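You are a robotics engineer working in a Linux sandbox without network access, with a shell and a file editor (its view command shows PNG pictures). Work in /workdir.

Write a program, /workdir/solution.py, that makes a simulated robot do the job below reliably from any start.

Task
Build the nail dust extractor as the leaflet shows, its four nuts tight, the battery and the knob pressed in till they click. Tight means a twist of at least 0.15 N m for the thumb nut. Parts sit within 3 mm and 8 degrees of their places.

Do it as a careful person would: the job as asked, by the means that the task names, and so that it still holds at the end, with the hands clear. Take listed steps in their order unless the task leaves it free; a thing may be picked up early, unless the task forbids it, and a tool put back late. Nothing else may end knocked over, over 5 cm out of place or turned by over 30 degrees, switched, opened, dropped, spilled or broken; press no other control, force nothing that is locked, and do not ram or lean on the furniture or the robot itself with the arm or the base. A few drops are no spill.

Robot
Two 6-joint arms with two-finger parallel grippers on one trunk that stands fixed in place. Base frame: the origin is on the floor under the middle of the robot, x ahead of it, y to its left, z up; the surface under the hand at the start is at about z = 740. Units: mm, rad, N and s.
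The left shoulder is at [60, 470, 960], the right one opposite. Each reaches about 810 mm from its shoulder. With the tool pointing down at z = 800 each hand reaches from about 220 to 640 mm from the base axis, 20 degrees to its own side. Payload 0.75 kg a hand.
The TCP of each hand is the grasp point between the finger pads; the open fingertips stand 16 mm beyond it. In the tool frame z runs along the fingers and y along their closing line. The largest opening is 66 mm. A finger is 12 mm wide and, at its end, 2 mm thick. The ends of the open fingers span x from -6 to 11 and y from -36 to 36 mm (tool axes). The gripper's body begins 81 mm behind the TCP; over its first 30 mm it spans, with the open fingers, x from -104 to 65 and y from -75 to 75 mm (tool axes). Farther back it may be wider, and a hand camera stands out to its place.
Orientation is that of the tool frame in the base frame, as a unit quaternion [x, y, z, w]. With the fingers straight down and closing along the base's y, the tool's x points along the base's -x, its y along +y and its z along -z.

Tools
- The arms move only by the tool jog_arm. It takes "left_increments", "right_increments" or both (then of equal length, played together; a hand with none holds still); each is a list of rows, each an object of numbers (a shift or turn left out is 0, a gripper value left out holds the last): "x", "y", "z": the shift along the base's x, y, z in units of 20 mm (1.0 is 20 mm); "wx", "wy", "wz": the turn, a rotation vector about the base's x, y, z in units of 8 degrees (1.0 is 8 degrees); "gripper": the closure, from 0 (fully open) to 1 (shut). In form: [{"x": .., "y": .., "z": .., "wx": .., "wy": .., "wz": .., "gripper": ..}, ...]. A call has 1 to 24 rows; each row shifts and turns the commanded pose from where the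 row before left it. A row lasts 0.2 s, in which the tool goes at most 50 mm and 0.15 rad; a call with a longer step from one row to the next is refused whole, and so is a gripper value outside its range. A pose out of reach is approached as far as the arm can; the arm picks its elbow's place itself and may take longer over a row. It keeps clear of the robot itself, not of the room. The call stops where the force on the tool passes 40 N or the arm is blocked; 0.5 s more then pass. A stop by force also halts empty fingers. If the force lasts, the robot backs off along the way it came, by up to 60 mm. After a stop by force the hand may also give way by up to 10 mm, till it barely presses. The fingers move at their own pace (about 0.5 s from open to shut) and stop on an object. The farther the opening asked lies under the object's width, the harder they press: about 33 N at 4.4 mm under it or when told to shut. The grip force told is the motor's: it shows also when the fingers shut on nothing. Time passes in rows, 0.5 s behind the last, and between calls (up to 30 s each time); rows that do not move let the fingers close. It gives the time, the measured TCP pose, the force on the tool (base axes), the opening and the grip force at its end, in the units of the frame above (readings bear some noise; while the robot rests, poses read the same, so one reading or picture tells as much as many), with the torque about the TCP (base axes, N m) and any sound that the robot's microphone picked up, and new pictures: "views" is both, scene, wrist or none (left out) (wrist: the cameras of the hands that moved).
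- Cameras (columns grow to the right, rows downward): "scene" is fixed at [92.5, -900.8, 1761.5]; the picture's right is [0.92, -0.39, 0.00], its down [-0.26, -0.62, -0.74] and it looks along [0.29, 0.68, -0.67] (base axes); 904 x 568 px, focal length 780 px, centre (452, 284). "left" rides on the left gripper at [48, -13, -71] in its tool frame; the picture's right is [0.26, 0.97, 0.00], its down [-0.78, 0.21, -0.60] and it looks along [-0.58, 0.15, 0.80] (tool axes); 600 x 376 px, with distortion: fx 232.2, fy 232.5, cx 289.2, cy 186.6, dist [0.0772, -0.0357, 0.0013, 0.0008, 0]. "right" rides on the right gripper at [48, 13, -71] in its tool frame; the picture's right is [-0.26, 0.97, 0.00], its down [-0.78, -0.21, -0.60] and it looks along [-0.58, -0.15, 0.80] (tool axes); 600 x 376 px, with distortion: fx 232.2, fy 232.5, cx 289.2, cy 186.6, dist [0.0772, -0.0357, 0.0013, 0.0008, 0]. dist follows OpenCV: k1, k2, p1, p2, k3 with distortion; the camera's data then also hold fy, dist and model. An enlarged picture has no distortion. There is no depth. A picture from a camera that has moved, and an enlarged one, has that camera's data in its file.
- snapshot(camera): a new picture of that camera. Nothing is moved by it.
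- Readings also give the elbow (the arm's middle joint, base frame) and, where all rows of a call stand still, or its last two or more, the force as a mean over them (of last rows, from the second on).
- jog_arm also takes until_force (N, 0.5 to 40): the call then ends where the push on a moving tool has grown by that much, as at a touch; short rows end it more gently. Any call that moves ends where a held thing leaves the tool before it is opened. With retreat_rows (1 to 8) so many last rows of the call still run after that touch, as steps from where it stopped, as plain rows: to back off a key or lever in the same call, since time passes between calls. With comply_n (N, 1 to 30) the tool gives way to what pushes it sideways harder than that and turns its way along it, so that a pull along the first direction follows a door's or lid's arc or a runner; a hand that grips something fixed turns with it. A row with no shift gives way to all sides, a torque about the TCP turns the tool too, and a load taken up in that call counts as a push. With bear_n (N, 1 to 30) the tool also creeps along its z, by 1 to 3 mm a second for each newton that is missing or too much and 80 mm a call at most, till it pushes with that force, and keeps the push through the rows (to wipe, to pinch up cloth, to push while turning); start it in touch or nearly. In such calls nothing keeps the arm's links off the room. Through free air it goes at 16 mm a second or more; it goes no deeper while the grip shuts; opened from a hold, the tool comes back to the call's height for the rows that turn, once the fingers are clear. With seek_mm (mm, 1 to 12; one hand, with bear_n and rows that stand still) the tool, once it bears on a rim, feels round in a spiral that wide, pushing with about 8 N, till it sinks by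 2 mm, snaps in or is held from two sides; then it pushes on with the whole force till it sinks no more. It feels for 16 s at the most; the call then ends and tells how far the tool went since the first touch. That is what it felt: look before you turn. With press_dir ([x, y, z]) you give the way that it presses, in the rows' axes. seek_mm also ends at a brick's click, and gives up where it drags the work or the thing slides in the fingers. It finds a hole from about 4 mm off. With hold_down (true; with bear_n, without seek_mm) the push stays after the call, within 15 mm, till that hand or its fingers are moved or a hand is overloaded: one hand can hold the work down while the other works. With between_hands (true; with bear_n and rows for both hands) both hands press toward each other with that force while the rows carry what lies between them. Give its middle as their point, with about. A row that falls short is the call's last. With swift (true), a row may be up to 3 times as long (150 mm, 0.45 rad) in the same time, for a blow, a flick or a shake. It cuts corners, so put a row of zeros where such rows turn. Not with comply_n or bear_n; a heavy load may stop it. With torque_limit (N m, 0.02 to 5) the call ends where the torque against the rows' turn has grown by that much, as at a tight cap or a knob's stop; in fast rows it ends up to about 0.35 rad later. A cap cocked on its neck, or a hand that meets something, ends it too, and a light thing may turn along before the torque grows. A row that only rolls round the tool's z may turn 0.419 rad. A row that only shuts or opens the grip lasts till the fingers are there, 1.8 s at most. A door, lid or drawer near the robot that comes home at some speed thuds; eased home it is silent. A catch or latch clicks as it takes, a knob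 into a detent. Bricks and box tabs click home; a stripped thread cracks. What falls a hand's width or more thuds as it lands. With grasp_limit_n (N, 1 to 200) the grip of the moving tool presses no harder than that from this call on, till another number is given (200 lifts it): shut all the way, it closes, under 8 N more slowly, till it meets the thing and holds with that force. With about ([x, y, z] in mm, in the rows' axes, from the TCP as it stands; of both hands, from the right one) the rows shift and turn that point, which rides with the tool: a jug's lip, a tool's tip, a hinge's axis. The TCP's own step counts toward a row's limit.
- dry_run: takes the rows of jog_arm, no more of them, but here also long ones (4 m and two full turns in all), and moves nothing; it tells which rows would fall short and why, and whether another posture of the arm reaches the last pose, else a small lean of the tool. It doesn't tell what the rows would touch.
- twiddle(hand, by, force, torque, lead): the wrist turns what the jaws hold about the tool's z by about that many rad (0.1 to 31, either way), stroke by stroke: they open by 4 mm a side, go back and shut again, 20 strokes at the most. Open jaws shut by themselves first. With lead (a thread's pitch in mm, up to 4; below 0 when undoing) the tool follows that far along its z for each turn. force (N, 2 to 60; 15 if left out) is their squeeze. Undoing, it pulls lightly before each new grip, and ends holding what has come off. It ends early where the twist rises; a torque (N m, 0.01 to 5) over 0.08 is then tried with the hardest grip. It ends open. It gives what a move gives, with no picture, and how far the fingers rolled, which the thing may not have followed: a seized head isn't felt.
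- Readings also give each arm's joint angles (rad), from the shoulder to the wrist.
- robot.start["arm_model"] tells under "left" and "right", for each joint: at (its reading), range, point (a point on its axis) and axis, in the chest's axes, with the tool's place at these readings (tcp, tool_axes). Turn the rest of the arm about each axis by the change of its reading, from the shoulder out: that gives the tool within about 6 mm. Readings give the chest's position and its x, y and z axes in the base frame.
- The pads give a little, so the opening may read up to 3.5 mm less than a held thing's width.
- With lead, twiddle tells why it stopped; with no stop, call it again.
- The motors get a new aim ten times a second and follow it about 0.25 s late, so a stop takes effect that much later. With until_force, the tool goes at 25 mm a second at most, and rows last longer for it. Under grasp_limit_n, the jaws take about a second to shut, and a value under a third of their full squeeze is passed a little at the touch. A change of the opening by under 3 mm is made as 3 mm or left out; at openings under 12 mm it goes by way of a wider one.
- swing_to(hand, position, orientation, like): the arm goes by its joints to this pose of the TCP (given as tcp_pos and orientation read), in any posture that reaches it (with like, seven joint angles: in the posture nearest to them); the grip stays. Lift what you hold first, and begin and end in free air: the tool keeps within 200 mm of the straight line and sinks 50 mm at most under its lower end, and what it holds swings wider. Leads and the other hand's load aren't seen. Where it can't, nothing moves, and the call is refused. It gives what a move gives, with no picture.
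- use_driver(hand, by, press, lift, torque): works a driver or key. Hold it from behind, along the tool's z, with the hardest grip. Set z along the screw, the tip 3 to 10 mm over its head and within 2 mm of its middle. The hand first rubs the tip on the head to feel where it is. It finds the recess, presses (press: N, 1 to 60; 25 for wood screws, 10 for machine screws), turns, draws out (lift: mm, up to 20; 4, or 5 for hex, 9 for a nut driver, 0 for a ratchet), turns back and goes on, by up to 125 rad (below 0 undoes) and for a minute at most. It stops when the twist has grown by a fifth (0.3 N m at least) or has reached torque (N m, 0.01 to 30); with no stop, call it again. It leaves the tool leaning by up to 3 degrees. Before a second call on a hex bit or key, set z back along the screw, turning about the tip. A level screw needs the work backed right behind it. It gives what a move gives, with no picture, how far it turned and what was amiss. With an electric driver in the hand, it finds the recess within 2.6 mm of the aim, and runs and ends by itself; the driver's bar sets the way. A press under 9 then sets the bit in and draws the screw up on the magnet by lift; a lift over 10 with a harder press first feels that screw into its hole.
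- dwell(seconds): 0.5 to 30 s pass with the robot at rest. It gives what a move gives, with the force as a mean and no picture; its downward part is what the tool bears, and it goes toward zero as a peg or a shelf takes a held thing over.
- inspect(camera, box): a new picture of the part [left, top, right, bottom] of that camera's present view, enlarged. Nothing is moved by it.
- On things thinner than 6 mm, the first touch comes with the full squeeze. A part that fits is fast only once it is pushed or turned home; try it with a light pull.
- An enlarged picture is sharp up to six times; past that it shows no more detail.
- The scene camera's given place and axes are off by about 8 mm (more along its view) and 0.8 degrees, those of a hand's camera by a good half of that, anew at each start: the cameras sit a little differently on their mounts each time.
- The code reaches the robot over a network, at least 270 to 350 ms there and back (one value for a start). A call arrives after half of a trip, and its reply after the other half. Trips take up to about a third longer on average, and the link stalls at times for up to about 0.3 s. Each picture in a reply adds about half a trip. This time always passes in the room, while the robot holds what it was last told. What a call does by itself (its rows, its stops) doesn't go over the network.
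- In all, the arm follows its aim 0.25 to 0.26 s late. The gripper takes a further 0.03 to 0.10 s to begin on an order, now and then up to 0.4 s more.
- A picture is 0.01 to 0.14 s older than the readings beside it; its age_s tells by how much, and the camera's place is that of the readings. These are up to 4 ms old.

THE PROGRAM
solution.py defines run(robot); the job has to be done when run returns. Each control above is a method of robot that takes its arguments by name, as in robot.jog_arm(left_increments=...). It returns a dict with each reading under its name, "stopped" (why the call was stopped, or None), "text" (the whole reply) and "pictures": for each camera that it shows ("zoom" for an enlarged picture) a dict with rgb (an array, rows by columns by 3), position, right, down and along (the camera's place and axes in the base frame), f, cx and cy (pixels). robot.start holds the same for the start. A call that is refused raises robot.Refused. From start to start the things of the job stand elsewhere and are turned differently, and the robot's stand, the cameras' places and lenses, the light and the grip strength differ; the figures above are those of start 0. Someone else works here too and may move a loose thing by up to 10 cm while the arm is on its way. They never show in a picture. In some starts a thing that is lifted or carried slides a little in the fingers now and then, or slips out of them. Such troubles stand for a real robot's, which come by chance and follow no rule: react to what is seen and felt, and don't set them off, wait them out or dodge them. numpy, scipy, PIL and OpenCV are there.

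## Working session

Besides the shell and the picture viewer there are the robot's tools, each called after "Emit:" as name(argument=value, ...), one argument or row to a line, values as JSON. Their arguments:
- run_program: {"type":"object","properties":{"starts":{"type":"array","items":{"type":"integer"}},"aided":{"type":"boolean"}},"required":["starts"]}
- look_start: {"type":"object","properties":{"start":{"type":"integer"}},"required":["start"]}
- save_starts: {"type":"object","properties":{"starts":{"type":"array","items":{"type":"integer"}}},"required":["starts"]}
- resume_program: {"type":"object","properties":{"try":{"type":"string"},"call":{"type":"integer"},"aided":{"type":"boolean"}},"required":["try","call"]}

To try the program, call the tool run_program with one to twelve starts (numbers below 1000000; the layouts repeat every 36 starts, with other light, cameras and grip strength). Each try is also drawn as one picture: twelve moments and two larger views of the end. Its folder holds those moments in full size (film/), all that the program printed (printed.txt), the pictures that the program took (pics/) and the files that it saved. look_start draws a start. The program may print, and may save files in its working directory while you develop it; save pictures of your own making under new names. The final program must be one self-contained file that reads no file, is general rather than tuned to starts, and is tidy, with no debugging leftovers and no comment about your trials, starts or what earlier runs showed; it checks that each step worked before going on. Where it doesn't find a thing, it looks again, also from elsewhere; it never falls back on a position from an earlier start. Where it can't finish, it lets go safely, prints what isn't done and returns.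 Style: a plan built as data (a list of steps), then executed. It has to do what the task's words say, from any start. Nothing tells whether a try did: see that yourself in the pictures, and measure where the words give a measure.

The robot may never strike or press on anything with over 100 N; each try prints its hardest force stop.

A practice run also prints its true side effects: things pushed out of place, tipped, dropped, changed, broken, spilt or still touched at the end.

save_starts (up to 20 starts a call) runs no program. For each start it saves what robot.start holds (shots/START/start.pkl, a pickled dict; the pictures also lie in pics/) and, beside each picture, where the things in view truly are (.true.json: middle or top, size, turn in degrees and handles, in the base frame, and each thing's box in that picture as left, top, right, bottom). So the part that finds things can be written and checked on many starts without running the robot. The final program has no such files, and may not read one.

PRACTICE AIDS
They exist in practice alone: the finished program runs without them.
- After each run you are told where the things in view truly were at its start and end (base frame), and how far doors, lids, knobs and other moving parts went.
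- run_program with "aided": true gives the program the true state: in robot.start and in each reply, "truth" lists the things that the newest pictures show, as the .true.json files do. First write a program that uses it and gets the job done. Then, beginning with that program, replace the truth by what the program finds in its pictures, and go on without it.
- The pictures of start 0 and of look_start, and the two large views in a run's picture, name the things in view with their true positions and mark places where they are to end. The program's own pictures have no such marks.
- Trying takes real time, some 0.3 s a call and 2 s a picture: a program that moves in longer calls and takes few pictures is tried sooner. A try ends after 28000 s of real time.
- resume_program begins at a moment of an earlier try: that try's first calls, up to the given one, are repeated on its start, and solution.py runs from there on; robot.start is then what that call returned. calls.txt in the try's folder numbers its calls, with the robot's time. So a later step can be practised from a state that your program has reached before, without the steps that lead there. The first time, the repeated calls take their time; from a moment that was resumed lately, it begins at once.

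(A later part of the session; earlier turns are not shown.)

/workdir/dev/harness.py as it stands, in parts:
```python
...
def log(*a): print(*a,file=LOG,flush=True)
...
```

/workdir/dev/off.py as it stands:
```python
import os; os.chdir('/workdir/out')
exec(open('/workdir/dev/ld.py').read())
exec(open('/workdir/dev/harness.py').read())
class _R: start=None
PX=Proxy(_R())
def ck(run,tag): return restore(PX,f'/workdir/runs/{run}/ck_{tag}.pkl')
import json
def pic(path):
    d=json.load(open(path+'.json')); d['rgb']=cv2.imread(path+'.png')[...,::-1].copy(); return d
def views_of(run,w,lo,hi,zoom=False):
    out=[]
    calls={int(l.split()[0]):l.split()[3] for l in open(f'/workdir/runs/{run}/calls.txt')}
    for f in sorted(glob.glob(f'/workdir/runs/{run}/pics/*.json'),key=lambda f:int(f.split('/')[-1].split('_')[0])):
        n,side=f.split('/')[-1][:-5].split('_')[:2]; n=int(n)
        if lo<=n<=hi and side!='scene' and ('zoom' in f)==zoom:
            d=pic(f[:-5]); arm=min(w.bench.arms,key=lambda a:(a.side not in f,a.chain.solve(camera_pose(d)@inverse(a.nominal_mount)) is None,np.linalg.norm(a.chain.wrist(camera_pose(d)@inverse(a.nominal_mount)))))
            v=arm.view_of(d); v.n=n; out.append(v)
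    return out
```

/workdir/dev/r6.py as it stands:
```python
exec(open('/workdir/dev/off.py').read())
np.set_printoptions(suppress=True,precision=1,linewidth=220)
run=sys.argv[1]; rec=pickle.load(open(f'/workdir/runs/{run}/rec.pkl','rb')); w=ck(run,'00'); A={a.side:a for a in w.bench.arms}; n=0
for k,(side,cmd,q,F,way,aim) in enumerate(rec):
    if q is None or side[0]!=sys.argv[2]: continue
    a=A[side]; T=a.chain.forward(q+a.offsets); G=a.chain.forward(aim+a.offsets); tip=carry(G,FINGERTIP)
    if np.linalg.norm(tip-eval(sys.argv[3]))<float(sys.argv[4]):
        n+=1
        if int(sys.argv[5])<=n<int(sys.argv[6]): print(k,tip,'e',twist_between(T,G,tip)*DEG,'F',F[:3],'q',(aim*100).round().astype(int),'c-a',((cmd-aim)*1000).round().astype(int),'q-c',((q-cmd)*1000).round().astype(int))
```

```bash
cd /workdir && python dev/r6.py 031_start6 r "[503.6,-41,830]" 12 20 75 | cut -c1-200
```

```text
731 [503.5 -39.8 831.3] e [ 1.5  1.6 -1.4  0.1 -0.3  0. ] F [1.8 1.1 2.6] q [  67  110   50   34  143 -124] c-a [ -2 -10   2   2  -1  -3] q-c [ 1 -2 16 -1  0  2]
732 [503.5 -39.8 831.3] e [ 1.6  1.7  3.1  0.3 -0.3  0.2] F [-16.5 -12.5   0.9] q [  67  110   50   34  143 -124] c-a [-2 -8  2  3 -8 -6] q-c [ 2 -1 27 -4 -4  4]
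733 [505.  -41.3 831. ] e [ 0.9  0.6  5.8 -0.1 -0.1 -0.6] F [-11.5 -16.5  -5.7] q [ 89 110  50 -33 143 137] c-a [  2  -8 -14  -1  -6   0] q-c [ -3  -5  60   3 -28  -1]
734 [503.5 -39.8 836.3] e [-0.2 -0.7 -1.2 -0.2  0.3  0. ] F [-18.3 -13.9  -1. ] q [  67  110   48   34  145 -124] c-a [ -2  -8 -14   3  -6  -6] q-c [ 3  2 23 -3 -2  4]
735 [503.5 -39.8 831. ] e [ 1.5  0.6  3.6  0.  -0.2 -0.1] F [6.5 4.6 3. ] q [  67  110   50   34  143 -124] c-a [-2 -8  2  3 -8 -6] q-c [ 2  1 25 -1 -7 -1]
736 [503.5 -39.8 831. ] e [ 0.7  0.7  4.3  0.  -0.  -0.2] F [-2.9 -2.8  0.3] q [  67  110   50   34  143 -124] c-a [ -2 -12   2   2 -11  -6] q-c [ 2  7 23 -1 -6 -4]
737 [505.  -41.3 830.7] e [-0.4  0.8  3.1 -0.2 -0.1 -0.4] F [-14.9 -19.9  -2.7] q [ 89 110  50 -33 143 137] c-a [  2 -12 -14  -2  -9   0] q-c [ -5   0  47   6 -16  -3]
738 [503.5 -39.8 836. ] e [-0.1 -0.9 -3.2 -0.2  0.9 -0.1] F [-8.4 -6.3  0.9] q [  67  110   48   34  145 -124] c-a [ -2 -12 -14   2  -9  -6] q-c [  5 -12  50  -7 -17  -2]
739 [503.5 -39.8 830.7] e [ 0.9  0.3 -0.3 -0.   0.3 -0.1] F [3.  2.1 3.4] q [  67  110   50   34  143 -124] c-a [ -2 -12   2   2 -11  -6] q-c [ 3 -5 30 -4 -8 -2]
740 [505.  -41.3 830.4] e [-0.5  1.2  1.  -0.3  0.1 -0.6] F [-14.7 -19.8  -2.8] q [ 89 110  50 -33 143 137] c-a [  2 -12 -14  -3 -12   1] q-c [ -5 -11  61   4 -21  -3]
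741 [503.5 -39.8 835.7] e [-0.4 -0.4 -3.  -0.6  1.1  0.1] F [-17.3 -14.   -1.1] q [  67  110   49   34  145 -124] c-a [ -2 -12 -14   1 -12  -5] q-c [  3 -29  85  -3 -38  -9]
742 [503.1 -40.1 830.5] e [ -0.7  -1.  -11.8  -0.7   1.1  -0.3] F [-2.3 -1.4 -3.1] q [  67  109   51   34  143 -124] c-a [ -2 -59   2   1 -14  -5] q-c [ 3 23 30 -2 -2 -5]
743 [503.1 -40.1 830.5] e [ -2.3  -2.1 -10.9  -0.9   1.4  -0.2] F [3.8 3.6 0.2] q [  67  109   51   34  143 -124] c-a [ -2 -47   2   0 -18  -3] q-c [ 3 13 31 -1 -8 -8]
748 [503.3 -40.  830.5] e [ 1.7  2.3  2.6  0.4 -0.5 -0.2] F [-11.2  -7.5   1.9] q [  67  110   51   34  143 -124] c-a [ -2 -10   2   2  -1  -3] q-c [ 1  7 12 -2  2 -1]
749 [503.3 -40.  830.5] e [-0.5  0.7  3.6  0.2 -0.  -0. ] F [5.8 5.1 3.4] q [  67  110   51   34  143 -124] c-a [ -2 -12   2   5  -8  -3] q-c [ 1 18 -2 -7  5  1]
750 [504.7 -41.5 830.2] e [ 0.4  0.4  6.9 -0.2 -0.8 -0.3] F [-15.4 -20.   -5.4] q [ 89 110  51 -33 143 137] c-a [  2 -12 -14   1  -6   3] q-c [ -6  20  19  13  -3 -11]
751 [503.3 -40.  835.5] e [-2.1 -1.3 -2.  -0.2  0.5  0.2] F [-4.3 -2.4  0.9] q [  67  110   49   34  144 -124] c-a [ -2 -12 -14   5  -6  -3] q-c [ 3 13  5 -8  2  7]
752 [503.3 -40.  830.2] e [ 2.   1.2  9.2  0.3 -0.4 -0. ] F [-3.5 -1.9 -0.8] q [  67  110   51   34  143 -124] c-a [ -2 -12   2   5  -8  -3] q-c [  3  12  29  -4 -12  -4]
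753 [503.3 -40.  830.2] e [ 1.8  0.8  4.2  0.3 -0.4 -0.3] F [-8.1 -6.3 -1.3] q [  67  110   51   34  143 -124] c-a [ -2 -21   2   4  -9  -3] q-c [ 3 23  7 -4  8 -2]
754 [504.7 -41.5 829.9] e [ 0.1  1.2  7.  -0.1 -0.7  0.2] F [-2.2 -5.2 -8.5] q [ 89 110  51 -33 143 137] c-a [  2 -21 -14   0  -7   3] q-c [-7 29 19 11  0 -2]
755 [503.3 -40.  835.2] e [-2.9 -2.7 -8.7 -0.7  1.1 -0. ] F [-17.7 -12.4  -0.4] q [  67  110   49   34  144 -124] c-a [ -2 -21 -14   4  -7  -3] q-c [ 3 11  7 -6  2  2]
756 [503.3 -40.  829.9] e [-1.4 -1.6 -2.9 -0.4  0.6 -0. ] F [5.1 4.1 1.6] q [  67  110   51   34  143 -124] c-a [ -2 -21   2   4  -9  -3] q-c [ 3 16  0 -4  1  1]
757 [503.3 -40.  829.9] e [ 0.1 -0.  -0.5  0.1  0.1 -0.3] F [-18.8 -14.1  -1.5] q [  67  110   51   34  143 -124] c-a [ -2 -19   2   2  -5  -2] q-c [ 3 20 -8 -4 10 -2]
758 [504.7 -41.5 829.6] e [-1.5  1.4 -0.  -0.1  0.3 -0.1] F [ 9.6 11.   6.2] q [ 89 110  51 -33 143 137] c-a [  2 -19 -14  -2  -3   4] q-c [ -4   7  38  -3 -14  -2]
759 [503.3 -40.  834.9] e [-2.5 -1.3 -5.7 -0.3  0.8 -0. ] F [-16.6 -13.6  -1.1] q [  67  110   49   34  144 -124] c-a [ -2 -19 -14   2  -3  -2] q-c [ 3 19 -5 -7  9  4]
760 [502.6 -40.7 829.5] e [-2.2 -1.1 -6.7 -0.4  0.4 -0.2] F [20.2 16.2 -0.8] q [  67  109   53   35  142 -125] c-a [ -2 -66   2   2  -5  -2] q-c [  1  69 -30  -2  20   2]
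761 [502.6 -40.7 829.5] e [-0.3  0.3 -2.4 -0.1  0.  -0. ] F [20.2 16.5 -0.6] q [  67  109   53   35  142 -125] c-a [ -2 -59   2   4  -2   2] q-c [ 1 57 -5 -3  6 -1]
762 [504.  -42.2 829.2] e [-1.   0.9 -2.3 -0.3  0.   0. ] F [-13.8 -19.3  -0.4] q [ 89 109  53 -33 142 137] c-a [  2 -12 -14   0   0   8] q-c [-5  2 25  3 -6 -8]
763 [502.6 -40.7 834.5] e [ 0.  -1.  -0.2 -0.2  0.1  0.2] F [5.1 4.5 1.5] q [  67  108   52   34  143 -124] c-a [ -2 -12 -14   4   0   2] q-c [ 3 10 17 -3 -5  1]
764 [502.6 -40.7 829.2] e [ 1.4  0.3  2.7  0.2 -0.4 -0. ] F [7.2 5.9 3.1] q [  67  109   53   35  142 -125] c-a [ -2 -12   2   4  -2   2] q-c [ 2 16 -1 -2  5 -1]
765 [502.6 -40.7 829.2] e [ 1.5  0.3  0.4  0.1 -0.4 -0.3] F [-18.3 -14.1  -1.3] q [  67  109   53   35  142 -125] c-a [ -2 -15   2   2  -4   1] q-c [ 2 19 -8  0 14 -2]
766 [504.  -42.2 828.9] e [-0.9  1.1  1.9 -0.   0.1  0.1] F [-13.8 -19.6  -2.9] q [ 89 109  53 -33 142 137] c-a [  2 -15 -14  -2  -2   7] q-c [-4 11 27  0 -9 -4]
767 [502.6 -40.7 834.2] e [-1.5 -1.3 -3.7 -0.2  0.2  0.2] F [-18.  -13.9  -1.9] q [  67  109   52   34  143 -124] c-a [ -2 -15 -14   2  -2   1] q-c [  2  21 -10  -3  13   6]
768 [502.6 -40.7 828.9] e [ 2.1  1.3  5.8  0.4 -0.7 -0.1] F [-4.4 -2.7  1.1] q [  67  109   53   35  142 -125] c-a [ -2 -15   2   2  -4   1] q-c [ 1 22  2  1  7 -3]
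769 [502.6 -40.7 828.9] e [ 1.3  1.2  7.9  0.3 -0.6 -0.1] F [10.   7.7  0.6] q [  67  109   53   35  142 -125] c-a [ -2 -20   2   2  -7   1] q-c [ 1 30  4  0  4 -4]
770 [504.  -42.2 828.6] e [ 1.3  0.4  5.2 -0.3 -0.3 -0.1] F [-10.1 -13.5  -7.1] q [ 89 109  53 -33 141 137] c-a [  2 -20 -14  -2  -5   7] q-c [ -4  10  51   9 -22  -2]
771 [502.6 -40.7 833.9] e [-1.6 -2.6 -6.7 -0.6  0.9  0.5] F [-18.2 -14.1  -0.1] q [  67  109   52   34  143 -124] c-a [ -2 -20 -14   2  -5   1] q-c [  5   0  32  -4 -15   4]
772 [502.  -41.1 828.5] e [-0.3 -2.1 -8.6 -0.7  0.6  0. ] F [10.9  9.8 -3.2] q [  67  108   55   35  141 -125] c-a [ -2 -67   2   2  -7   1] q-c [ 4 47 11  1 -1 -2]
773 [502.  -41.1 828.5] e [-0.8 -1.8 -8.8 -0.6  0.7 -0. ] F [ 6.2  4.7 -2.7] q [  67  108   55   35  141 -125] c-a [ -2 -60   2  -3  -8   1] q-c [ 3 41  7  4  2 -2]
777 [501.4 -41.6 840.6] e [ 1.5  0.2 -0.9 -0.   0.1 -0.2] F [-18.6 -14.   -1.3] q [  67  107   53   34  144 -124] c-a [ -2 -10 -14   2   1  -3] q-c [  4  -6  42  -3 -14  -3]
778 [501.9 -41.1 828.7] e [ 1.2  0.6  0.4  0.1 -0.1 -0.2] F [3.7 3.9 3. ] q [  67  108   55   35  141 -125] c-a [ -2 -10   2   2  -1  -3] q-c [ 2  4 10 -2 -2 -2]
779 [503.3 -42.6 828.4] e [ 1.2 -0.1  6.4 -0.1 -0.3 -0.1] F [-13.2 -18.5  -6.1] q [ 89 108  55 -33 141 138] c-a [  2 -10 -14  -3  -3   4] q-c [ -2  10  35   6 -16   1]
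780 [501.9 -41.1 833.7] e [-0.6 -0.6 -1.  -0.1  0.1  0.3] F [-17.9 -14.3  -0.6] q [  67  108   53   34  142 -125] c-a [ -2 -10 -14   1  -3  -2] q-c [ 2  9 13 -2  0  6]
781 [501.9 -41.1 828.4] e [ 1.4  1.1  2.7  0.3 -0.4 -0. ] F [-12.4  -9.3   0.7] q [  67  108   55   35  141 -125] c-a [ -2 -10   2   1  -5  -2] q-c [ 2 13  2 -1  8  2]
782 [501.9 -41.1 828.4] e [ 1.5  1.4  7.5  0.3 -0.4 -0. ] F [2.2 1.3 1.7] q [  67  108   55   35  141 -125] c-a [ -2 -13   2   2  -8  -3] q-c [ 2 16 17 -1 -3 -2]
783 [503.3 -42.6 828.1] e [ 0.4  0.4  5.5 -0.1  0.  -0.1] F [-15.6 -20.2  -4.9] q [ 89 108  55 -33 141 138] c-a [  2 -13 -14  -2  -6   3] q-c [ -3   7  44   3 -19   4]
784 [501.9 -41.1 833.4] e [-1.1 -0.9 -2.8 -0.4  0.8  0.1] F [-18.2 -13.7   0.4] q [  67  108   53   34  142 -125] c-a [ -2 -13 -14   2  -6  -3] q-c [  3  -4  39  -5 -16  -1]
785 [501.9 -41.1 828.1] e [ 1.2  0.6  0.2 -0.   0.1 -0. ] F [-8.7 -6.5  2.1] q [  67  108   55   35  141 -125] c-a [ -2 -13   2   2  -8  -3] q-c [ 3 -1 27 -2 -7 -2]
786 [503.3 -42.6 827.8] e [ 0.7  0.7  1.1 -0.3  0.1 -0.6] F [-15.3 -21.   -1.2] q [ 89 108  55 -33 141 138] c-a [  2 -13 -14  -3 -10   2] q-c [ -3  -9  62   3 -22  -2]
787 [501.9 -41.1 833.1] e [-1.2 -1.3 -3.2 -0.6  1.   0. ] F [-18.1 -14.6  -1.1] q [  67  108   54   34  142 -125] c-a [ -2 -13 -14   1 -10  -4] q-c [  3 -12  53  -2 -24  -6]
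788 [501.1 -41.6 827.8] e [ -2.4  -1.9 -12.1  -0.7   1.1  -0.2] F [ 6.5  6.6 -0.3] q [  67  107   56   35  140 -125] c-a [ -2 -60   2   1 -12  -4] q-c [ 3 42 -6 -3 13  1]
789 [501.1 -41.6 827.8] e [-0.9 -0.9 -2.8 -0.5  0.8 -0. ] F [17.1 13.7 -0.9] q [  67  107   56   35  140 -125] c-a [ -2 -48   2   0 -11  -1] q-c [  2  29  28   0 -14  -8]
790 [502.5 -43.1 827.5] e [-2.4  0.9 -2.2 -0.1  0.6 -0.2] F [-13.1 -19.3   3. ] q [ 89 107  56 -33 140 138] c-a [  2  -1 -14  -4  -9   5] q-c [-4 -8 27 -3 -4 -6]
791 [501.1 -41.6 832.8] e [-0.5  0.2  3.7  0.   0.5  0.4] F [-14.1 -10.1   0.2] q [  67  107   55   35  141 -125] c-a [ -2  -1 -14   0  -9  -1] q-c [  3  -9  46  -5 -20   0]
792 [501.3 -41.5 827.2] e [ 0.9  1.   6.4  0.5 -0.3 -0.2] F [-2.1 -1.8  3.6] q [  67  107   56   35  140 -125] c-a [ -2  -1   2   0 -11  -1] q-c [ 3 12 -3 -5 12 -1]
```

```bash
cd /workdir && for s in 26 14 8; do grep -v '  fit\|TEXT' runs/031_start$s/log.txt | awk '/STEP 18/,/STEP 19/' | cut -c1-170 | head -48; echo; done
```

```text
STEP 18 the battery at 60, -108 call 1795 real 3050 cpu 156
 TAKE battery [ 499.1 -336.9  749.1] tilt 0 right lean 10->10 cost 0.9  True call 1795
   gap 33.3 28.8
   load q0.77 tilt 1.6
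   load q0.76 tilt 1.0
   housing q0.86 156 [ 0.9  0.6 -0.  -0.   0.   0.1]
   insert False over 8.0 err [-1.6 -1.1 -6.9 -0.7 -1.1  0.3] push 8.4 call 1820
   load q0.75 tilt 0.4
   housing q0.81 126 [-0.3  0.4 -0.  -0.   0.  -0.2]
   insert False over 8.7 err [-1.3 -1.1 -5.1 -0.8 -1.5  0.1] push 7.9 call 1838
   load q0.76 tilt 0.7
   housing q0.79 116 [-0.3  0.4 -0.  -0.   0.  -0.2]
   insert False over 8.4 err [-2.3 -2.4 -9.8 -1.  -1.   0.3] push 6.4 call 1853
   load q0.76 tilt 0.3
   housing q0.75 131 [ 1.   0.8 -0.2 -0.   0.   0.2]
   insert False over 7.7 err [-0.9 -0.9 -4.1 -0.9 -1.3  0.1] push 7.4 call 1871
   load q0.77 tilt 0.4
   housing q0.77 120 [-0.4  0.3 -0.  -0.   0.  -0.1]
   insert False over 8.8 err [-0.7 -0.5 -7.7 -0.7 -1.3  0.1] push 10.7 call 1885
   load q0.76 tilt 1.8
   housing q0.79 110 [-0.2  0.5  0.1 -0.   0.  -0.2]
   insert False over 8.9 err [-0.6 -0.8 -2.7 -0.8 -1.4 -0. ] push 6.9 call 1899
 TROUBLE it doesn't go in call 1900
 RECOVER call 1900
 TROUBLE the battery  call 1914
   NOT SIGHTED q0.35 113 [-1.5 -1.8 -4.9  0.8 -0.4 -0.1] call 1918
   NOT SIGHTED q0.22 136 [-0.   0.4  2.4 -0.8 -0.1 -0.3] call 1920
 EX 1924 [ 500.8 -339.8  755.2] ['battery'] ('battery', array([ 499.4, -338.6,  749.5]), 'tilt 0')
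 TAKE battery [ 499.4 -338.6  749.5] tilt 0 right lean 10->10 cost 2.4  True call 1924
   gap 33.3 29.2
   load q0.82 tilt 1.3
   load q0.79 tilt 1.1
   housing q0.87 159 [ 1.3  0.5 -0.  -0.   0.   0.2]
   insert False over 8.5 err [-0.7  1.4  2.7 -0.6 -2.3 -0.1] push -1.9 call 1950
   load q0.80 tilt 1.1
   housing q0.80 129 [-0.7  0.4  0.1 -0.  -0.  -0.2]
   insert False over 9.0 err [-1.2 -1.5 -7.9 -0.9 -1.6 -0.1] push 8.2 call 1964
   load q0.78 tilt 1.0
   housing q0.78 117 [ 0.9  0.5 -0.2 -0.   0.   0.1]
   insert False over 9.5 err [-1.8 -2.  -8.4 -0.9 -1.6  0.1] push 6.7 call 1978
   load q0.79 tilt 0.8
   housing q0.83 129 [-0.4  0.3 -0.1 -0.   0.  -0.1]
   insert False over 9.0 err [-1.2 -0.9 -7.8 -0.3 -1.1  0. ] push 8.5 call 1992
   load q0.80 tilt 1.3
   housing q0.84 120 [-0.6  0.6 -0.1 -0.   0.  -0.2]
   insert False over 9.2 err [-1.2 -0.6 -8.1 -0.2 -1.4  0.4] push 6.1 call 2006
   load q0.80 tilt 1.3
   housing q0.86 155 [ 1.1  0.5 -0.  -0.   0.   0.1]

STEP 18 the battery at 60, -108 call 1470 real 2686 cpu 122
 TAKE battery [ 445.6 -338.7  747.9] tilt 0 right lean 5->5 cost 0.7  True call 1470
   gap 33.4 33.4
   load q0.90 tilt 0.2
   load q0.78 tilt 1.1
   housing q0.84 123 [ 0.8  0.3  0.2 -0.   0.  -0. ]
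   load q0.74 tilt 3.5
   insert True over 4.8 err [ 2.1 -0.9 -2.8  0.2  0.7 -0.1] push 8.6 call 1499
   NOT SIGHTED q0.75 162 [-1.1  0.2 -3.1  0.2  1.1 -0.8] call 1503
   NOT SIGHTED q0.80 164 [-0.9 -0.5 -4.  -0.7  0.1  0.4] call 1505
 TROUBLE the battery doesn't show in its seat call 1505
 RECOVER call 1505
   NOT SIGHTED q0.77 128 [ 1.1  0.9  9.2 -0.3  0.1 -0.2] call 1510
   NOT SIGHTED q0.77 131 [-0.2 -0.2 -3.2 -0.1  0.6  0.2] call 1512
 EX 1516 [496.6 -85.7 784.3] ['battery'] ('battery', array([497. , -86.9, 772.8]), 'tilt 2')
 TROUBLE the battery can't be got to its place call 1516
 RECOVER call 1516
   NOT SIGHTED q0.80 158 [ 1.6  0.2  8.8  0.3 -0.1  0.1] call 1521
   NOT SIGHTED q0.81 164 [-0.3 -0.2 -3.2 -0.9  0.4  0.4] call 1523
 EX 1527 [496.6 -86.3 778.6] ['battery'] ('battery', array([497.6, -86.9, 772.9]), 'tilt 2')
 TROUBLE the battery can't be got to its place call 1527
 RECOVER call 1527
   MOVE_HOUSING q0.70 [-0.7 -0.  -0.3  0.1  0.   0.3]
   NOT SIGHTED q0.78 158 [ 1.6 -0.1  8.9  0.5 -0.1 -0.3] call 1532
   NOT SIGHTED q0.81 163 [-0.5 -0.6 -3.1 -0.7  0.3  0.2] call 1534
 EX 1538 [496.9 -86.4 778.3] ['battery'] ('battery', array([497.4, -86.9, 772.7]), 'tilt 2')
 TROUBLE the battery can't be got to its place call 1538
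 RECOVER call 1538
   MOVE_HOUSING q0.69 [ 1.4  0.4 -0.3  0.1  0.1 -0.3]
   NOT SIGHTED q0.81 158 [ 1.  -0.   8.5  0.2 -0.3  0. ] call 1543
   NOT SIGHTED q0.80 162 [-0.9 -0.6 -3.7 -0.6  0.1  0.4] call 1545
 EX 1549 [496.8 -86.4 778.2] ['battery'] ('battery', array([497.4, -86.9, 772.9]), 'tilt 2')
 TROUBLE the battery can't be got to its place call 1549
 RECOVER call 1549
   MOVE_HOUSING q0.71 [-1.1 -0.3 -0.2  0.1  0.   0.2]
   NOT SIGHTED q0.80 158 [ 1.8 -0.   8.7  0.4  0.  -0.1] call 1554
   NOT SIGHTED q0.82 164 [-0.4 -0.5 -3.3 -0.7  0.4  0.2] call 1556
 EX 1560 [496.8 -86.3 778.4] ['battery'] ('battery', array([497.4, -87.1, 772.6]), 'tilt 3')
 TROUBLE the battery can't be got to its place call 1560
 TROUBLE the battery at 60, -108 failed 6 times call 1560
Traceback (most recent call last):
  File "solution.py", line 2468, in main
    try: do_steps(P,w,part)
         ~~~~~~~~^^^^^^^^^^
  File "solution.py", line 2458, in do_steps
    w.do(PLAN[i]); del w.bench.real; checkpoint(P,w,'%02d'%(i+1))
    ~~~~^^^^^^^^^
  File "solution.py", line 2144, in do

STEP 18 the battery at 60, -108 call 1481 real 2599 cpu 140
 TAKE battery [ 437.9 -238.7  747.2] tilt 0 right lean 30->30 cost 2.9  True call 1481
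   gap 33.7 24.9
   load q0.85 tilt 1.2
   load q0.83 tilt 0.2
   housing q0.72 223 [ 0.4  0.1 -0.4  0.1  0.  -0. ]
   load q0.82 tilt 1.2
   insert True over -2.8 err [-1.  -0.4 -3.1 -0.2  0.5  0.1] push -0.8 call 1513
   NOT SIGHTED q0.80 183 [ 0.6  0.8 -3.7  0.7  0.1 -0.2] call 1517
   sighted q0.71 132 [ 0.5  0.5 -2.9 -0.   0.4 -0. ] call 1519
 POKE left lean 20
   bear 6 err [-0.3  1.  -1.8  0.8  0.5  0.1] z 829.5 F [-1.6  0.  10.8]
   bear 6.0 err [0.2 0.5 1.6 0.5 0.3 0.1] z 826.1 F [0.5 0.  8.8]
   bear 6.0 err [ 0.7 -0.   1.5  0.5  0.3  0.2] z 824.6 F [ 5.1 -4.8  9.5]
   bear 6.0 err [ 0.7 -0.1  0.3  0.4  0.2  0.1] z 824.3 F [0.5 0.5 9.5]
   bear 8.5 err [0.7 0.  3.1 0.8 0.4 0.1] z 821.1 F [ 8.3 -8.7  9.9]
   bear 8.5 err [0.4 0.3 0.9 0.9 0.5 0.1] z 820.2 F [ 7.5 -7.3 11.3]
   bear 8.5 err [0.3 0.3 0.3 0.9 0.5 0.1] z 819.9 F [ 3.  -3.2 11. ]
   bear 11.0 err [-0.   0.4  1.1  0.8  0.6  0.1] z 818.9 F [-5.6  7.6 11. ]
   bear 0 err [-0.   0.5 -0.2  0.7  0.6  0.1] z 819.1 F [-5.5  5.7  5.6]
   MOVE_HOUSING q0.78 [ 1.1  1.4  0.3 -0.   0.1 -0.3]
CK 19 call 1551 t 2939.2
STEP 19 the wrist rest at 105, 0 call 1551 real 2692 cpu 143
```

```bash
cd /workdir && grep -v '  fit' runs/031_start26/log.txt | awk '/STEP 7 /,/STEP 8 /' | cut -c1-260; for s in 6 11; do grep -v '  fit\|TEXT' runs/031_start$s/log.txt | awk '/STEP 10 /,/STEP 12 /' | cut -c1-150; echo; done; grep -v 'TEXT' runs/031_start10/log.txt | awk '/STEP 4 /,/STEP 5 /' | cut -c1-150 | head -30
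```

```text
STEP 7 the spacer at -52, 52 call 675 real 919 cpu 121
 TAKE spacer [391.  470.8 736.2] tilt 0 left lean 0->0 cost 0.1  True call 675
   STOP 692 jog_arm stopped in row 1 (left hand): the force on the tool passed its limit at 40 N (the readings are from after the stop); the commanded pose is now the measured one
   TEXT 692 ['stops so far: 1, the hardest at 40 N', 'stopped in row 1 (left hand): the force on the tool passed its limit at 40 N (the readings are from after the stop); the commanded pose is now the measured one']
 TROUBLE stopped in row 1 (left hand): the force on the tool passed its limit at 40 N (the readings are from after the stop); the commanded pose is now the measured one call 692
 RECOVER call 692
   TEXT 693 ['stops so far: 1, the hardest at 40 N']
   TEXT 694 ['stops so far: 1, the hardest at 40 N']
   TEXT 695 ['stops so far: 1, the hardest at 40 N']
   TEXT 696 ['stops so far: 1, the hardest at 40 N']
 TAKE spacer [391.2 470.9 736.4] tilt 0 left lean 0->0 cost 0.2  True call 697
   TEXT 698 ['stops so far: 1, the hardest at 40 N']
   TEXT 699 ['stops so far: 1, the hardest at 40 N']
   TEXT 700 ['stops so far: 1, the hardest at 40 N']
   TEXT 702 ['stops so far: 1, the hardest at 40 N']
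   TEXT 703 ['stops so far: 1, the hardest at 40 N']
   TEXT 704 ['stops so far: 1, the hardest at 40 N']
   TEXT 705 ['stops so far: 1, the hardest at 40 N']
   TEXT 706 ['stops so far: 1, the hardest at 40 N']
   TEXT 707 ['stops so far: 1, the hardest at 40 N']
   TEXT 708 ['stops so far: 1, the hardest at 40 N']
   TEXT 709 ['stops so far: 1, the hardest at 40 N']
   gap 11.0 14.5
   load q0.66 tilt 0.8
   TEXT 711 ['stops so far: 1, the hardest at 40 N']
   TEXT 712 ['stops so far: 1, the hardest at 40 N']
   load q0.66 tilt 0.4
   housing q0.69 209 [ 0.3 -0.4 -0.  -0.1  0.  -0.4]
   TEXT 715 ['stops so far: 1, the hardest at 40 N']
   TEXT 716 ['stops so far: 1, the hardest at 40 N']
   TEXT 717 ['stops so far: 1, the hardest at 40 N']
   TEXT 718 ['stops so far: 1, the hardest at 40 N']
   TEXT 719 ['stops so far: 1, the hardest at 40 N']
   TEXT 720 ['stops so far: 1, the hardest at 40 N']
   TEXT 721 ['stops so far: 1, the hardest at 40 N']
   TEXT 722 ['stops so far: 1, the hardest at 40 N']
   TEXT 723 ['stops so far: 1, the hardest at 40 N']
   TEXT 724 ['stops so far: 1, the hardest at 40 N']
   TEXT 725 ['stops so far: 1, the hardest at 40 N']
   TEXT 726 ['stops so far: 1, the hardest at 40 N']
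   TEXT 727 ['stops so far: 1, the hardest at 40 N']
   load q0.73 tilt 0.3
   insert True over -2.6 err [ 0.6  0.2  0.4  0.3  0.  -0.1] push 0.0 call 728
   TEXT 729 ['stops so far: 1, the hardest at 40 N']
   TEXT 730 ['stops so far: 1, the hardest at 40 N']
   TEXT 731 ['stops so far: 1, the hardest at 40 N']
   sighted q0.86 41 [-0.5 -0.5  0.3 -0.1  0.  -0. ] call 732
CK 08 call 732 t 1441.3
STEP 8 the spacer at -52, -52 call 732 real 959 cpu 123
STEP 10 the cassette at 0, 27 call 644 real 898 cpu 100
 TAKE cassette [ 381.7 -481.9  739.9] tilt 0 right lean 25->25 cost 2.9  True call 644
   gap 35.3 12.8
   load q0.86 tilt 0.5
   load q0.89 tilt 0.4
   housing q0.80 131 [ 0.7  0.6  0.3 -0.1 -0.  -0. ]
   insert False over 10.0 err [ -2.6  -3.4 -11.9  -0.8   1.2  -0.3] push 7.9 call 676
   load q0.87 tilt 0.6
   housing q0.82 135 [ 0.7  0.9  0.5 -0.1 -0.  -0. ]
   insert False over 8.2 err [-1.8 -0.1 -5.3 -0.5  0.7  0.2] push 7.8 call 692
   load q0.87 tilt 8.8
   housing q0.82 135 [ 0.9  1.   0.3 -0.1 -0.  -0.1]
   insert False over 7.9 err [-1.3 -0.  -7.4 -0.6  0.9  0.4] push 8.4 call 707
   load q0.84 tilt 4.7
   housing q0.80 146 [ 0.7  0.7  0.2 -0.1 -0.  -0.1]
   insert False over 11.9 err [-2.3  1.  -9.  -0.4  0.8  0.1] push 7.5 call 721
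   load q0.90 tilt 0.5
   housing q0.75 174 [ 0.7  0.7  0.3 -0.1 -0.  -0.1]
   insert False over 11.9 err [ -3.5  -0.4 -11.2  -0.7   1.3   0.2] push 7.4 call 736
   load q0.88 tilt 1.0
   housing q0.76 153 [ 0.4  0.7  0.2 -0.1 -0.  -0.1]
   insert False over 12.6 err [ -2.2  -1.8 -11.8  -1.    1.6  -0.2] push 6.7 call 752
 TROUBLE it doesn't go in call 753
 RECOVER call 753
 TROUBLE the cassette  call 769
   NOT SIGHTED q0.05 116 [ 0.8 -0.7 -0.1  0.3  0.3  0.1] call 773
 EX 777 [ 382.5 -483.5  740.4] ['cassette'] ('cassette', array([ 379.6, -484. ,  739.9]), 'tilt 2')
 TAKE cassette [ 379.6 -484.   739.9] tilt 2 right lean 40->40 cost 4.1  True call 777
   gap 35.5 12.0
   load q0.84 tilt 0.6
   load q0.83 tilt 0.6
   housing q0.75 177 [ 0.4  0.2  0.1 -0.   0.   0. ]
   load q0.72 tilt 2.4
   insert True over 4.3 err [ -3.1   0.3 -14.9  -0.5   1.5  -0.1] push 9.4 call 809
   sighted q0.73 137 [-0.8 -0.2  1.  -0.  -0.1  0.2] call 813
CK 11 call 813 t 1526.5
STEP 11 the cassette at 0, -27 call 813 real 1154 cpu 120
 TAKE cassette [ 578.  -376.7  748.5] tilt 0 right lean 10->10 cost 0.8  True call 813
   gap 35.3 13.1
   load q0.91 tilt 0.6
   load q0.90 tilt 0.3
   housing q0.77 142 [ 0.3  0.2  0.3 -0.  -0.   0. ]
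   load q0.88 tilt 0.5
   insert True over -0.0 err [-1.6 -1.2 -7.2 -0.4  0.9 -0.1] push 8.9 call 845
   sighted q0.79 123 [-0.2 -0.2  1.   0.1  0.1  0. ] call 849
CK 12 call 849 t 1586.3
STEP 12 the grille at 0, 0 call 849 real 1202 cpu 122

STEP 10 the cassette at 0, 27 call 683 real 922 cpu 114
 TAKE cassette [ 587.4 -371.   748.5] tilt 0 right lean 5->5 cost 2.5  [354.1 -24.9 740. ] call 683
   gap 35.1 15.8
 TROUBLE the cassette  call 711
 EX 715 [353.6 -23.3 746.5] ['cassette'] ('cassette', array([354.2, -23.6, 739.8]), 'tilt 6')
 TAKE cassette [354.2 -23.6 739.8] tilt 6 left lean 6->0 cost 0.5  True call 715
   gap 36.0 12.8
   load q0.65 tilt 4.8
   load q0.81 tilt 4.7
   housing q0.69 182 [-0.1  0.3 -0.6  0.   0.1  0.1]
   load q0.86 tilt 1.0
   insert True over 2.7 err [-0.7  0.4 -2.   0.3  0.2  0. ] push 9.6 call 746
   sighted q0.90 121 [ 0.5  0.5  1.  -0.2  0.5 -0.1] call 750
CK 11 call 750 t 1364.5
STEP 11 the cassette at 0, -27 call 750 real 988 cpu 120
 TAKE cassette [ 312.4 -308.6  740.8] tilt 7 right lean 40->40 cost 4.0  True call 750
   gap 35.4 16.1
   load q0.83 tilt 2.4
   load q0.90 tilt 3.2
   housing q0.78 293 [-0.  -1.3 -0.2  0.1 -0.1  0.1]
   insert False over 7.1 err [ -2.3  -0.1 -11.9  -1.4   0.7   0.3] push 7.0 call 782
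   load q0.76 tilt 1.4
   housing q0.74 293 [ 0.1 -0.9 -0.1  0.1 -0.1  0. ]
   insert False over 7.8 err [ -2.   -2.3 -12.7  -1.8   0.5  -0.1] push 8.1 call 800
   load q0.78 tilt 0.8
   housing q0.74 297 [-0.3 -1.  -0.4  0.2 -0.1  0.1]
   insert False over 8.3 err [ -1.7  -2.  -13.2  -2.1   0.4   0.5] push 7.9 call 820
   load q0.79 tilt 0.7
   housing q0.76 291 [-0.  -1.  -0.3  0.1 -0.1  0. ]
   insert False over 8.6 err [ -2.   -0.5 -13.4  -1.4   0.9   0.3] push 8.6 call 838
   load q0.80 tilt 0.8
   housing q0.76 287 [-0.1 -0.8 -0.4  0.1 -0.1  0.1]
   insert False over 12.0 err [ -1.1  -0.7 -11.9  -1.2   0.6  -0.3] push 7.4 call 853
   load q0.81 tilt 2.8
   housing q0.75 292 [-0.1 -0.9 -0.3  0.1 -0.1  0. ]
   insert False over 7.0 err [-2.   0.3 -6.7 -1.3  1.   0.1] push 6.5 call 868
 TROUBLE it doesn't go in call 869
 RECOVER call 869
 TROUBLE the cassette  call 881
   NOT SIGHTED q0.00 114 [-0.1 -0.  -0.1  0.  -0.  -0. ] call 885
 EX 889 [ 310.2 -307.6  745.8] ['cassette'] ('cassette', array([ 311.7, -307.1,  741.5]), 'tilt 0')
 TAKE cassette [ 311.7 -307.1  741.5] tilt 0 right lean 35->35 cost 4.0  True call 889
   gap 35.4 12.6
   load q0.91 tilt 0.7
   load q0.92 tilt 1.1
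   housing q0.79 205 [-0.3 -0.1 -0.5  0.  -0.  -0.1]
   insert False over 9.8 err [-1.4 -2.7 -9.3 -2.3  1.   0. ] push 7.1 call 923
   load q0.91 tilt 0.6
   housing q0.80 213 [-0.3  0.1 -0.3  0.  -0.  -0.1]
   insert False over 9.0 err [-1.5 -3.  -8.7 -2.4  0.4  0.2] push 6.3 call 939
   load q0.91 tilt 0.6
   housing q0.79 218 [-0.3  0.2 -0.5  0.   0.  -0.1]
   load q0.89 tilt 0.7
   insert True over 0.0 err [-0.6 -0.4 -6.  -1.1  0.6 -0.1] push 8.0 call 957
   sighted q0.90 116 [-0.5  0.4  0.9 -0.2  0.1 -0.3] call 961
CK 12 call 961 t 1684.8
STEP 12 the grille at 0, 0 call 961 real 1263 cpu 136

STEP 4 the fan at 0, 0 call 430 real 726 cpu 106
 TAKE fan [504.5 498.1 743.6] tilt 5 left lean 22->25 cost 1.4  True call 432
   fit fan q0.13 328 [ 4.9  1.2 -0.3 -0.4 -0.1 -3.5]
   fit fan q0.12 328 [ 5.   2.4 -0.6 -0.7 -0.1 -4.1]
   fit fan q0.14 333 [ 3.8  2.3 -0.9  0.2  0.6 -3.9]
   fit fan q0.13 329 [ 2.3  0.8 -0.4 -0.2 -0.2 -2.4]
   fit fan q0.14 359 [ 1.5 10.8  0.6 -0.8 -0.  -3. ]
   fit fan q0.14 359 [ 4.2 10.9  0.5 -1.   0.3 -2.8]
   fit fan q0.08 329 [ 5.7  1.7 -0.5 -0.8 -0.3 -5.7]
   fit fan q0.08 322 [ 4.1  1.  -0.4 -0.1  0.6 -4. ]
   fit fan q0.13 325 [ 3.8  1.7 -0.   0.1  0.  -3.1]
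 TROUBLE the fan isn't where it was call 435
 RECOVER call 435
   MOVE_HOUSING q0.79 [-0.6 -0.   0.  -0.1  0.1  0.1]
   fit fan q0.19 457 [-8.4  0.2  5.3  6.4  2.2  2.9]
   fit fan q0.20 460 [-1.4  3.9  0.9  9.7 -6.   5.5]
   fit fan q0.21 459 [-2.3  9.6 -0.8 11.4 -3.6 -1.2]
   fit fan q0.17 493 [-6.9 -1.8 -1.5 -6.  13.3  2.9]
 EX 442 [504.4 499.  745.2] ['fan'] None
 SEARCH 442 ['fan'] 150
   fit fan q0.92 493 [ 1.3  2.4 -5.9  0.6  0.3  0.5]
   fit fan q0.91 493 [ 1.3 -6.5 -6.1  0.7  0.2  0.5]
   fit fan q0.92 493 [ 1.3 -2.  -6.   0.7  0.2  8.5]
   fit fan q0.92 493 [-7.6 -6.4 -6.1  0.7  0.1  8.5]
   fit fan q0.66 986 [ 0.5 -0.9 -0.8 -0.3 -0.   0.1]
   fit fan q0.66 986 [-0.  -0.   0.1  0.   0.  -0.2]
   fit fan q0.90 493 [-0.4  0.9  0.7  0.2  0.   0. ]
   fit fan q0.89 493 [ 0.3 -0.5 -0.2  0.1  0.1  0.1]
   fit fan q0.66 986 [ 0.5 -0.9 -0.9 -0.2 -0.1  0.1]
   fit fan q0.66 986 [-0.  -0.   0.1  0.   0.  -0.2]
```

```bash
cd /workdir && sed -n '686,694p' runs/031_start26/calls.txt | cut -c1-300; python dev/r6.py 031_start26 l "[391,470.8,745]" 32 0 40 | cut -c1-200
```

```text
686 1370.1 s jog_arm
687 1371.1 s jog_arm
688 1372.1 s jog_arm
689 1373.2 s jog_arm
690 1374.3 s jog_arm
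691 1375.3 s jog_arm
692 1377.3 s jog_arm
693 1378.6 s jog_arm
694 1380.8 s jog_arm
418 [391.2 470.9 766.2] e [ 0.8 -0.1  0.6 -0.2  0.2  0.2] F [ 0.8 -1.2  4.7] q [ -1  34 215   0  66   0] c-a [ 2 -1  2  1 -1  3] q-c [-4 -1  5  5 -8 -6]
419 [391.2 470.9 752.2] e [-0.7  0.3  0.7 -0.1  0.6  0.1] F [ 2.3 -0.5  3.5] q [ -1  38 215   0  62   0] c-a [ 2 -2  2  0 -4  0] q-c [ -4   1   4   2 -11  -3]
420 [391.2 470.9 747.2] e [ 0.1  0.3 -0.2 -0.1  0.6 -0. ] F [ 2.6 -0.8  4.5] q [ -1  40 215   0  61   0] c-a [ 2 -3  2  2 -1 -1] q-c [ -4  -2   7   0 -13  -3]
421 [391.2 470.9 743.2] e [ 0.8 -0.   0.2 -0.1  0.5 -0. ] F [ 1.4 -0.8  4.1] q [ -1  41 215   0  59   0] c-a [ 2 -2  2  3 -2 -2] q-c [ -3  -2   8  -1 -11  -1]
422 [391.2 470.9 740.2] e [ 2.  -0.   1.4 -0.1  0.1 -0. ] F [-1.3 -0.5  4.1] q [ -1  42 215   0  59   0] c-a [ 2 -3  2  3 -4 -2] q-c [-3  2  8 -1 -7 -2]
423 [391.2 470.9 738.2] e [ 2.5  0.3  0.3 -0.1 -0.  -0. ] F [-9.2 -0.3  8. ] q [ -1  42 215   0  58   0] c-a [ 2 -3  1  3 -9 -1] q-c [-4 -1  9 -1  3 -3]
424 [391.2 470.9 738.2] e [ 2.3  0.2  0.4 -0.1 -0.  -0.4] F [-8.2  0.  10. ] q [ -1  42 215   0  58   0] c-a [  2  -3   1   5 -17  -2] q-c [-3  0  8 -3 11 -8]
425 [391.2 470.9 738.2] e [ 2.   0.2  0.4 -0.1  0.1 -0.4] F [-7.6  0.1 13.9] q [ -1  42 215   0  58   0] c-a [  2  -3   1   6 -24   1] q-c [ -3  -1   9  -4  16 -11]
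426 [391.2 470.9 738.2] e [ 1.7 -0.4  0.7  0.2  0.2 -0.4] F [-8.1 -1.2 21.6] q [ -1  42 215   0  58   0] c-a [  2  -3   1   7 -30   4] q-c [  1   0   9 -12  19  -4]
427 [391.2 470.9 738.2] e [ 1.6 -0.5  0.8  0.2  0.3 -0.4] F [-10.7  -0.6  25.3] q [ -1  42 215   0  58   0] c-a [  2  -3   1   4 -35  11] q-c [  1   0  11  -9  21 -10]
428 [391.2 470.9 738.2] e [ 1.6 -0.5  0.8  0.2  0.3 -0.4] F [-17.2  -0.8  26.5] q [ -1  42 215   0  58   0] c-a [  2  -3   1   1 -40  18] q-c [  1   0  11  -6  26 -17]
432 [393.6 472.3 766.5] e [-1.3  0.2 -0.2  0.2 -0.  -0.1] F [-7.3 -0.5  4.2] q [   1   34  215    0   66 -130] c-a [  2   0 -14  -2  -1   3] q-c [-1  3  9 -3  4  1]
433 [393.6 472.3 752.5] e [ 0.6  0.  -0.5  0.2 -0.2 -0.1] F [ 1.2 -0.8  3.4] q [   1   38  216    0   62 -130] c-a [ 2  0 -1 -1  4  3] q-c [ 0 -1  0 -4  1  1]
434 [393.6 472.3 747.5] e [ 1.8  0.   0.3  0.2 -0.2 -0.1] F [2.  0.  4.2] q [   1   40  216    0   61 -130] c-a [ 2  1  1 -1  2  4] q-c [ 0 -2  3 -4 -2  0]
435 [393.6 472.3 743.5] e [ 2.6  0.1  1.1  0.1 -0.4 -0.1] F [-1.2  0.4  3.4] q [   1   41  216    0   59 -130] c-a [ 2  0  1 -1 -2  5] q-c [-2  1  3 -1  3 -5]
436 [393.6 472.3 740.5] e [ 1.9 -0.4  0.7 -0.1 -0.2  0.2] F [-2.7  0.   5. ] q [   1   42  216    0   59 -130] c-a [ 2 -2  1 -1 -6  6] q-c [-2  2  3  3  6 -5]
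437 [393.6 472.3 738.5] e [-1.  -0.1 -0.   0.   0.6  0.2] F [0.1 0.7 3.7] q [   1   42  216    0   58 -130] c-a [  2  -2   0  -2 -11   6] q-c [-1 -1  4  1 -1 -2]
```

```bash
cd /workdir && python - <<'E'
import re,glob
for f in sorted(glob.glob('runs/031_start*/log.txt')):
    tot=0;out=[]
    for l in open(f):
        if l.startswith('STEP'):
            if out: print(f[9:17].strip('/l'),st,' '.join(out[-4:]))
            tot=0;out=[]
        if 'STROKE' in l: st=l.strip()[7:]
        m=re.match(r'\s+turn \d+ \((\d+), (\S+)\) z(\S+) tw (\[.*?\])',l)
        if m:
            tw=eval(m[4]); start=tot; tot+=int(m[1])*.13
            if start>30: out.append('%.1f:%s'%(start,','.join(map(str,tw))))
E
```

```text
start10 right 23 lean 0 D 564 31.5:0,0,2,5,5,2,8,8,6,5,5 34.3:1,2,1,6,5,5,8,7,7,9,6 37.2:8,5,6,16,15,25,5,28 39.3:22
start10 left 23 lean 0 D 585 34.3:8,8,-1,4,0,1,3,7,4,3,3 37.2:8,6,1,6,5,7,2,4,7,6,6 40.0:0,2,3,5,6,10,18,17,26,33 42.6:25
start10 right 15 lean 25 D 642 34.6:-8,-6,-4,-1,6,0,13 36.4:-2,11,9,15,3,19,27 38.2:0,19,4,1,18,3,34 40.0:5,10,11,-12,23
start10 left 15 lean 35 D 661 36.4:-5,4,0,-1,23,9,4 38.2:19,1,27,-1,9,11,5 40.0:38 40.3:26
start11 left 23 lean 0 D 582 34.3:2,2,4,5,4,2,9,7,6,6,6 37.2:7,3,2,0,2,1,5,2,4,5,7 40.0:5,2,5,9,13,7,14,18,30,33 42.6:25
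start11 left 15 lean 30 D 648 32.8:-2,3,0,0,-5,2,10 34.6:0,9,-5,5,0,1,3 36.4:5,0,6,13,27,25 38.0:26
start11 left 23 lean 0 D 500 31.5:-3,6,2,5,3,9,9,8,6,10,12 34.3:2,0,4,-1,0,0,4,3,13,5,0 37.2:0,3,8,10,21,23,0,25 39.3:24
start11 left 23 lean 0 D 575 31.5:1,7,0,1,1,9,6,3,4,9,5 34.3:0,1,3,3,5,2,3,7,6,4,7 37.2:0,5,6,3,7,13,23,34 39.3:31
start12 left 23 lean 15 D 596 31.5:-1,4,-4,-1,-1,0,-4,-1,6,2,0 34.3:-2,2,-2,-2,-4,0,-6,-2,2,3,7 37.2:3,0,-1,5,5,7,10,18,24,25 39.8:5,31
start12 left 23 lean 0 D 515 31.5:1,4,5,4,6,7,8,11,12,2,6 34.3:6,4,-1,6,0,5,9,9,10,7,4 37.2:1,5,5,10,15,12,20,22,35 39.5:6,29
start13 left 23 lean 0 D 469 31.5:-1,-3,2,3,0,7,7,6,4,1,0 34.3:7,10,1,0,7,6,6,7,4,8,3 37.2:-2,5,8,9,12,19,29,41 39.3:39
start13 left 23 lean 0 D 521 31.5:5,5,1,4,1,2,6,2,8,7,4 34.3:-1,6,4,-1,3,2,7,-1,4,5,0 37.2:0,3,8,12,15,23,7,23 39.3:32
start13 left 23 lean 0 D 374 31.5:10,-7,6,4,7,2,4,9,3,2,6 34.3:0,0,4,6,7,7,3,8,2,1,0 37.2:5,-1,3,6,16,26,20,19,31 39.5:13,41
start13 left 23 lean 0 D 437 31.5:10,8,-2,5,8,-4,7,3,5,-1,0 34.3:5,8,8,6,7,7,9,6,1,-2,-2 37.2:-2,-3,12,0,8,22,29 39.0:21,33
start14 left 23 lean 0 D 587 31.5:5,3,6,1,4,3,4,7,2,6,5 34.3:4,5,4,3,7,1,5,0,5,3,7 37.2:0,4,5,5,6,10,12,13,12,26,36 40.0:2,35
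start14 right 19 lean 25 D 621 32.8:0,-2,-2,-6,-5,-6,-9,-2,-1 35.1:-2,-4,-2,-3,-3,-4,8,10,18 37.4:0,14,23,7,2,24 39.0:36
start14 left 23 lean 0 D 511 31.5:4,1,0,1,3,6,2,4,6,5,7 34.3:1,0,3,0,3,0,3,5,1,5,6 37.2:0,4,8,10,14,-2,28,34 39.3:31
start14 right 23 lean 0 D 552 31.5:3,6,5,9,9,4,7,10,7,3,5 34.3:5,4,6,3,3,5,3,7,0,5,8 37.2:0,8,0,5,13,19,7,24,32 39.5:8,37
start2 left 23 lean 0 D 587 31.5:2,0,5,2,3,4,4,3,6,7,6 34.3:0,2,1,4,1,6,4,3,0,5,4 37.2:3,3,8,4,12,14,26,29 39.3:28
start2 left 17 lean 40 D 654 37.4:4,-11,-12,-13,-11,-6,10,7 39.5:10,-5,-17,-19,-17,-6,3,22 41.6:17,5,3,-1,-11,14,37 43.4:0,21,-3,-9,19,-1,27
start2 left 23 lean 0 D 505 31.5:7,1,-1,4,1,0,4,5,2,1,4 34.3:2,1,0,0,1,2,3,3,5,5,12 37.2:4,7,13,17,20,3,21,25,29 39.5:8,28
start2 left 23 lean 0 D 582 31.5:0,4,2,1,2,3,2,5,0,3,2 34.3:1,5,2,0,5,5,7,6,10,5,3 37.2:1,3,0,1,2,-4,7,19,26,38 39.8:31
start26 left 23 lean 0 D 570 31.5:0,3,3,7,6,6,2,5,5,0,3 34.3:3,0,2,4,4,3,4,0,4,2,5 37.2:5,3,7,13,10,12,20,22,35 39.5:3,32
start26 right 17 lean 30 D 635 35.4:-2,-2,-4,-2,-3,-2,-10,-6 37.4:5,4,-1,-2,3,-3,-1,10 39.5:15,8,19,26,21,6,34 41.3:15,15,18,2,21,7,14,23
start26 left 23 lean 0 D 497 31.5:4,5,7,8,-2,5,9,8,1,1,-3 34.3:0,2,1,6,3,3,9,6,5,8,6 37.2:7,8,13,13,26,8,22 39.0:26
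start26 left 23 lean 0 D 584 34.3:4,5,3,3,3,1,3,2,1,0,6 37.2:2,6,3,4,3,4,7,5,2,5,7 40.0:8,5,3,1,3,4,10,16,26,39 42.6:18,-2,32
start4 left 23 lean 0 D 521 31.5:7,5,4,3,6,8,2,3,5,0,0 34.3:2,7,6,3,6,8,5,4,3,0,1 37.2:2,8,4,5,9,14,17,26,24 39.5:0,34
start4 left 23 lean 10 D 595 31.5:7,3,1,3,0,5,0,10,6,5,9 34.3:0,2,6,-2,2,-4,2,0,-2,3,4 37.2:3,11,2,9,15,6,17,26,29 39.5:0,27
start4 left 23 lean 0 D 446 31.5:-1,4,1,-3,0,0,0,1,10,4,3 34.3:9,-1,0,-1,0,-1,2,9,4,4,6 37.2:10,11,8,8,14,20,34 39.0:14,21,12,2,24
start4 left 23 lean 0 D 529 31.5:-3,3,4,6,7,9,11,1,7,3,9 34.3:6,5,6,4,2,0,3,1,0,6,3 37.2:0,5,5,6,4,12,22,23 39.3:39
start6 left 21 lean 20 D 607 33.8:-5,-9,-7,-14,-7,-7,-11,-3,-6,3 36.4:2,-8,-3,-8,-6,-3,4,6,7,24 39.0:14,20,22,18,4,26 40.6:17,19,-7,29
start6 right 19 lean 20 D 615 32.8:-2,-3,-5,-5,0,-4,-7,-7,-1 35.1:-4,-3,-5,-4,-3,0,4,6,16 37.4:13,16,22,28 38.5:-2,33
start6 left 23 lean 0 D 528 31.5:0,4,5,2,1,3,4,0,8,6,4 34.3:2,0,2,1,1,2,6,7,8,1,0 37.2:5,12,8,15,17,3,26,32 39.3:31
start6 right 23 lean 0 D 550 31.5:2,0,3,0,8,8,4,9,6,10,6 34.3:5,3,7,7,8,5,5,8,4,7,6 37.2:3,5,6,10,17,22,13,25 39.3:29
start8 left 23 lean 0 D 519 31.5:0,3,3,7,3,0,7,6,6,8,9 34.3:-1,1,4,3,7,4,9,1,0,8,2 37.2:6,12,10,17,17,23,33 39.0:8,23
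start8 left 23 lean 5 D 590 31.5:3,6,4,6,2,8,4,5,1,4,5 34.3:4,1,-1,3,4,2,7,5,4,8,6 37.2:7,5,4,8,11,5,19,24,29 39.5:2,24
start8 left 23 lean 0 D 442 31.5:2,6,9,7,4,10,10,9,7,8,5 34.3:-2,6,2,-1,5,7,5,6,9,8,1 37.2:10,9,9,6,14,27,34 39.0:19,15,31
start8 left 23 lean 0 D 522 31.5:4,0,4,6,7,4,5,10,8,6,10 34.3:1,5,-1,9,2,5,3,3,8,10,8 37.2:0,2,5,11,21,10,20,29,27 39.5:25
```

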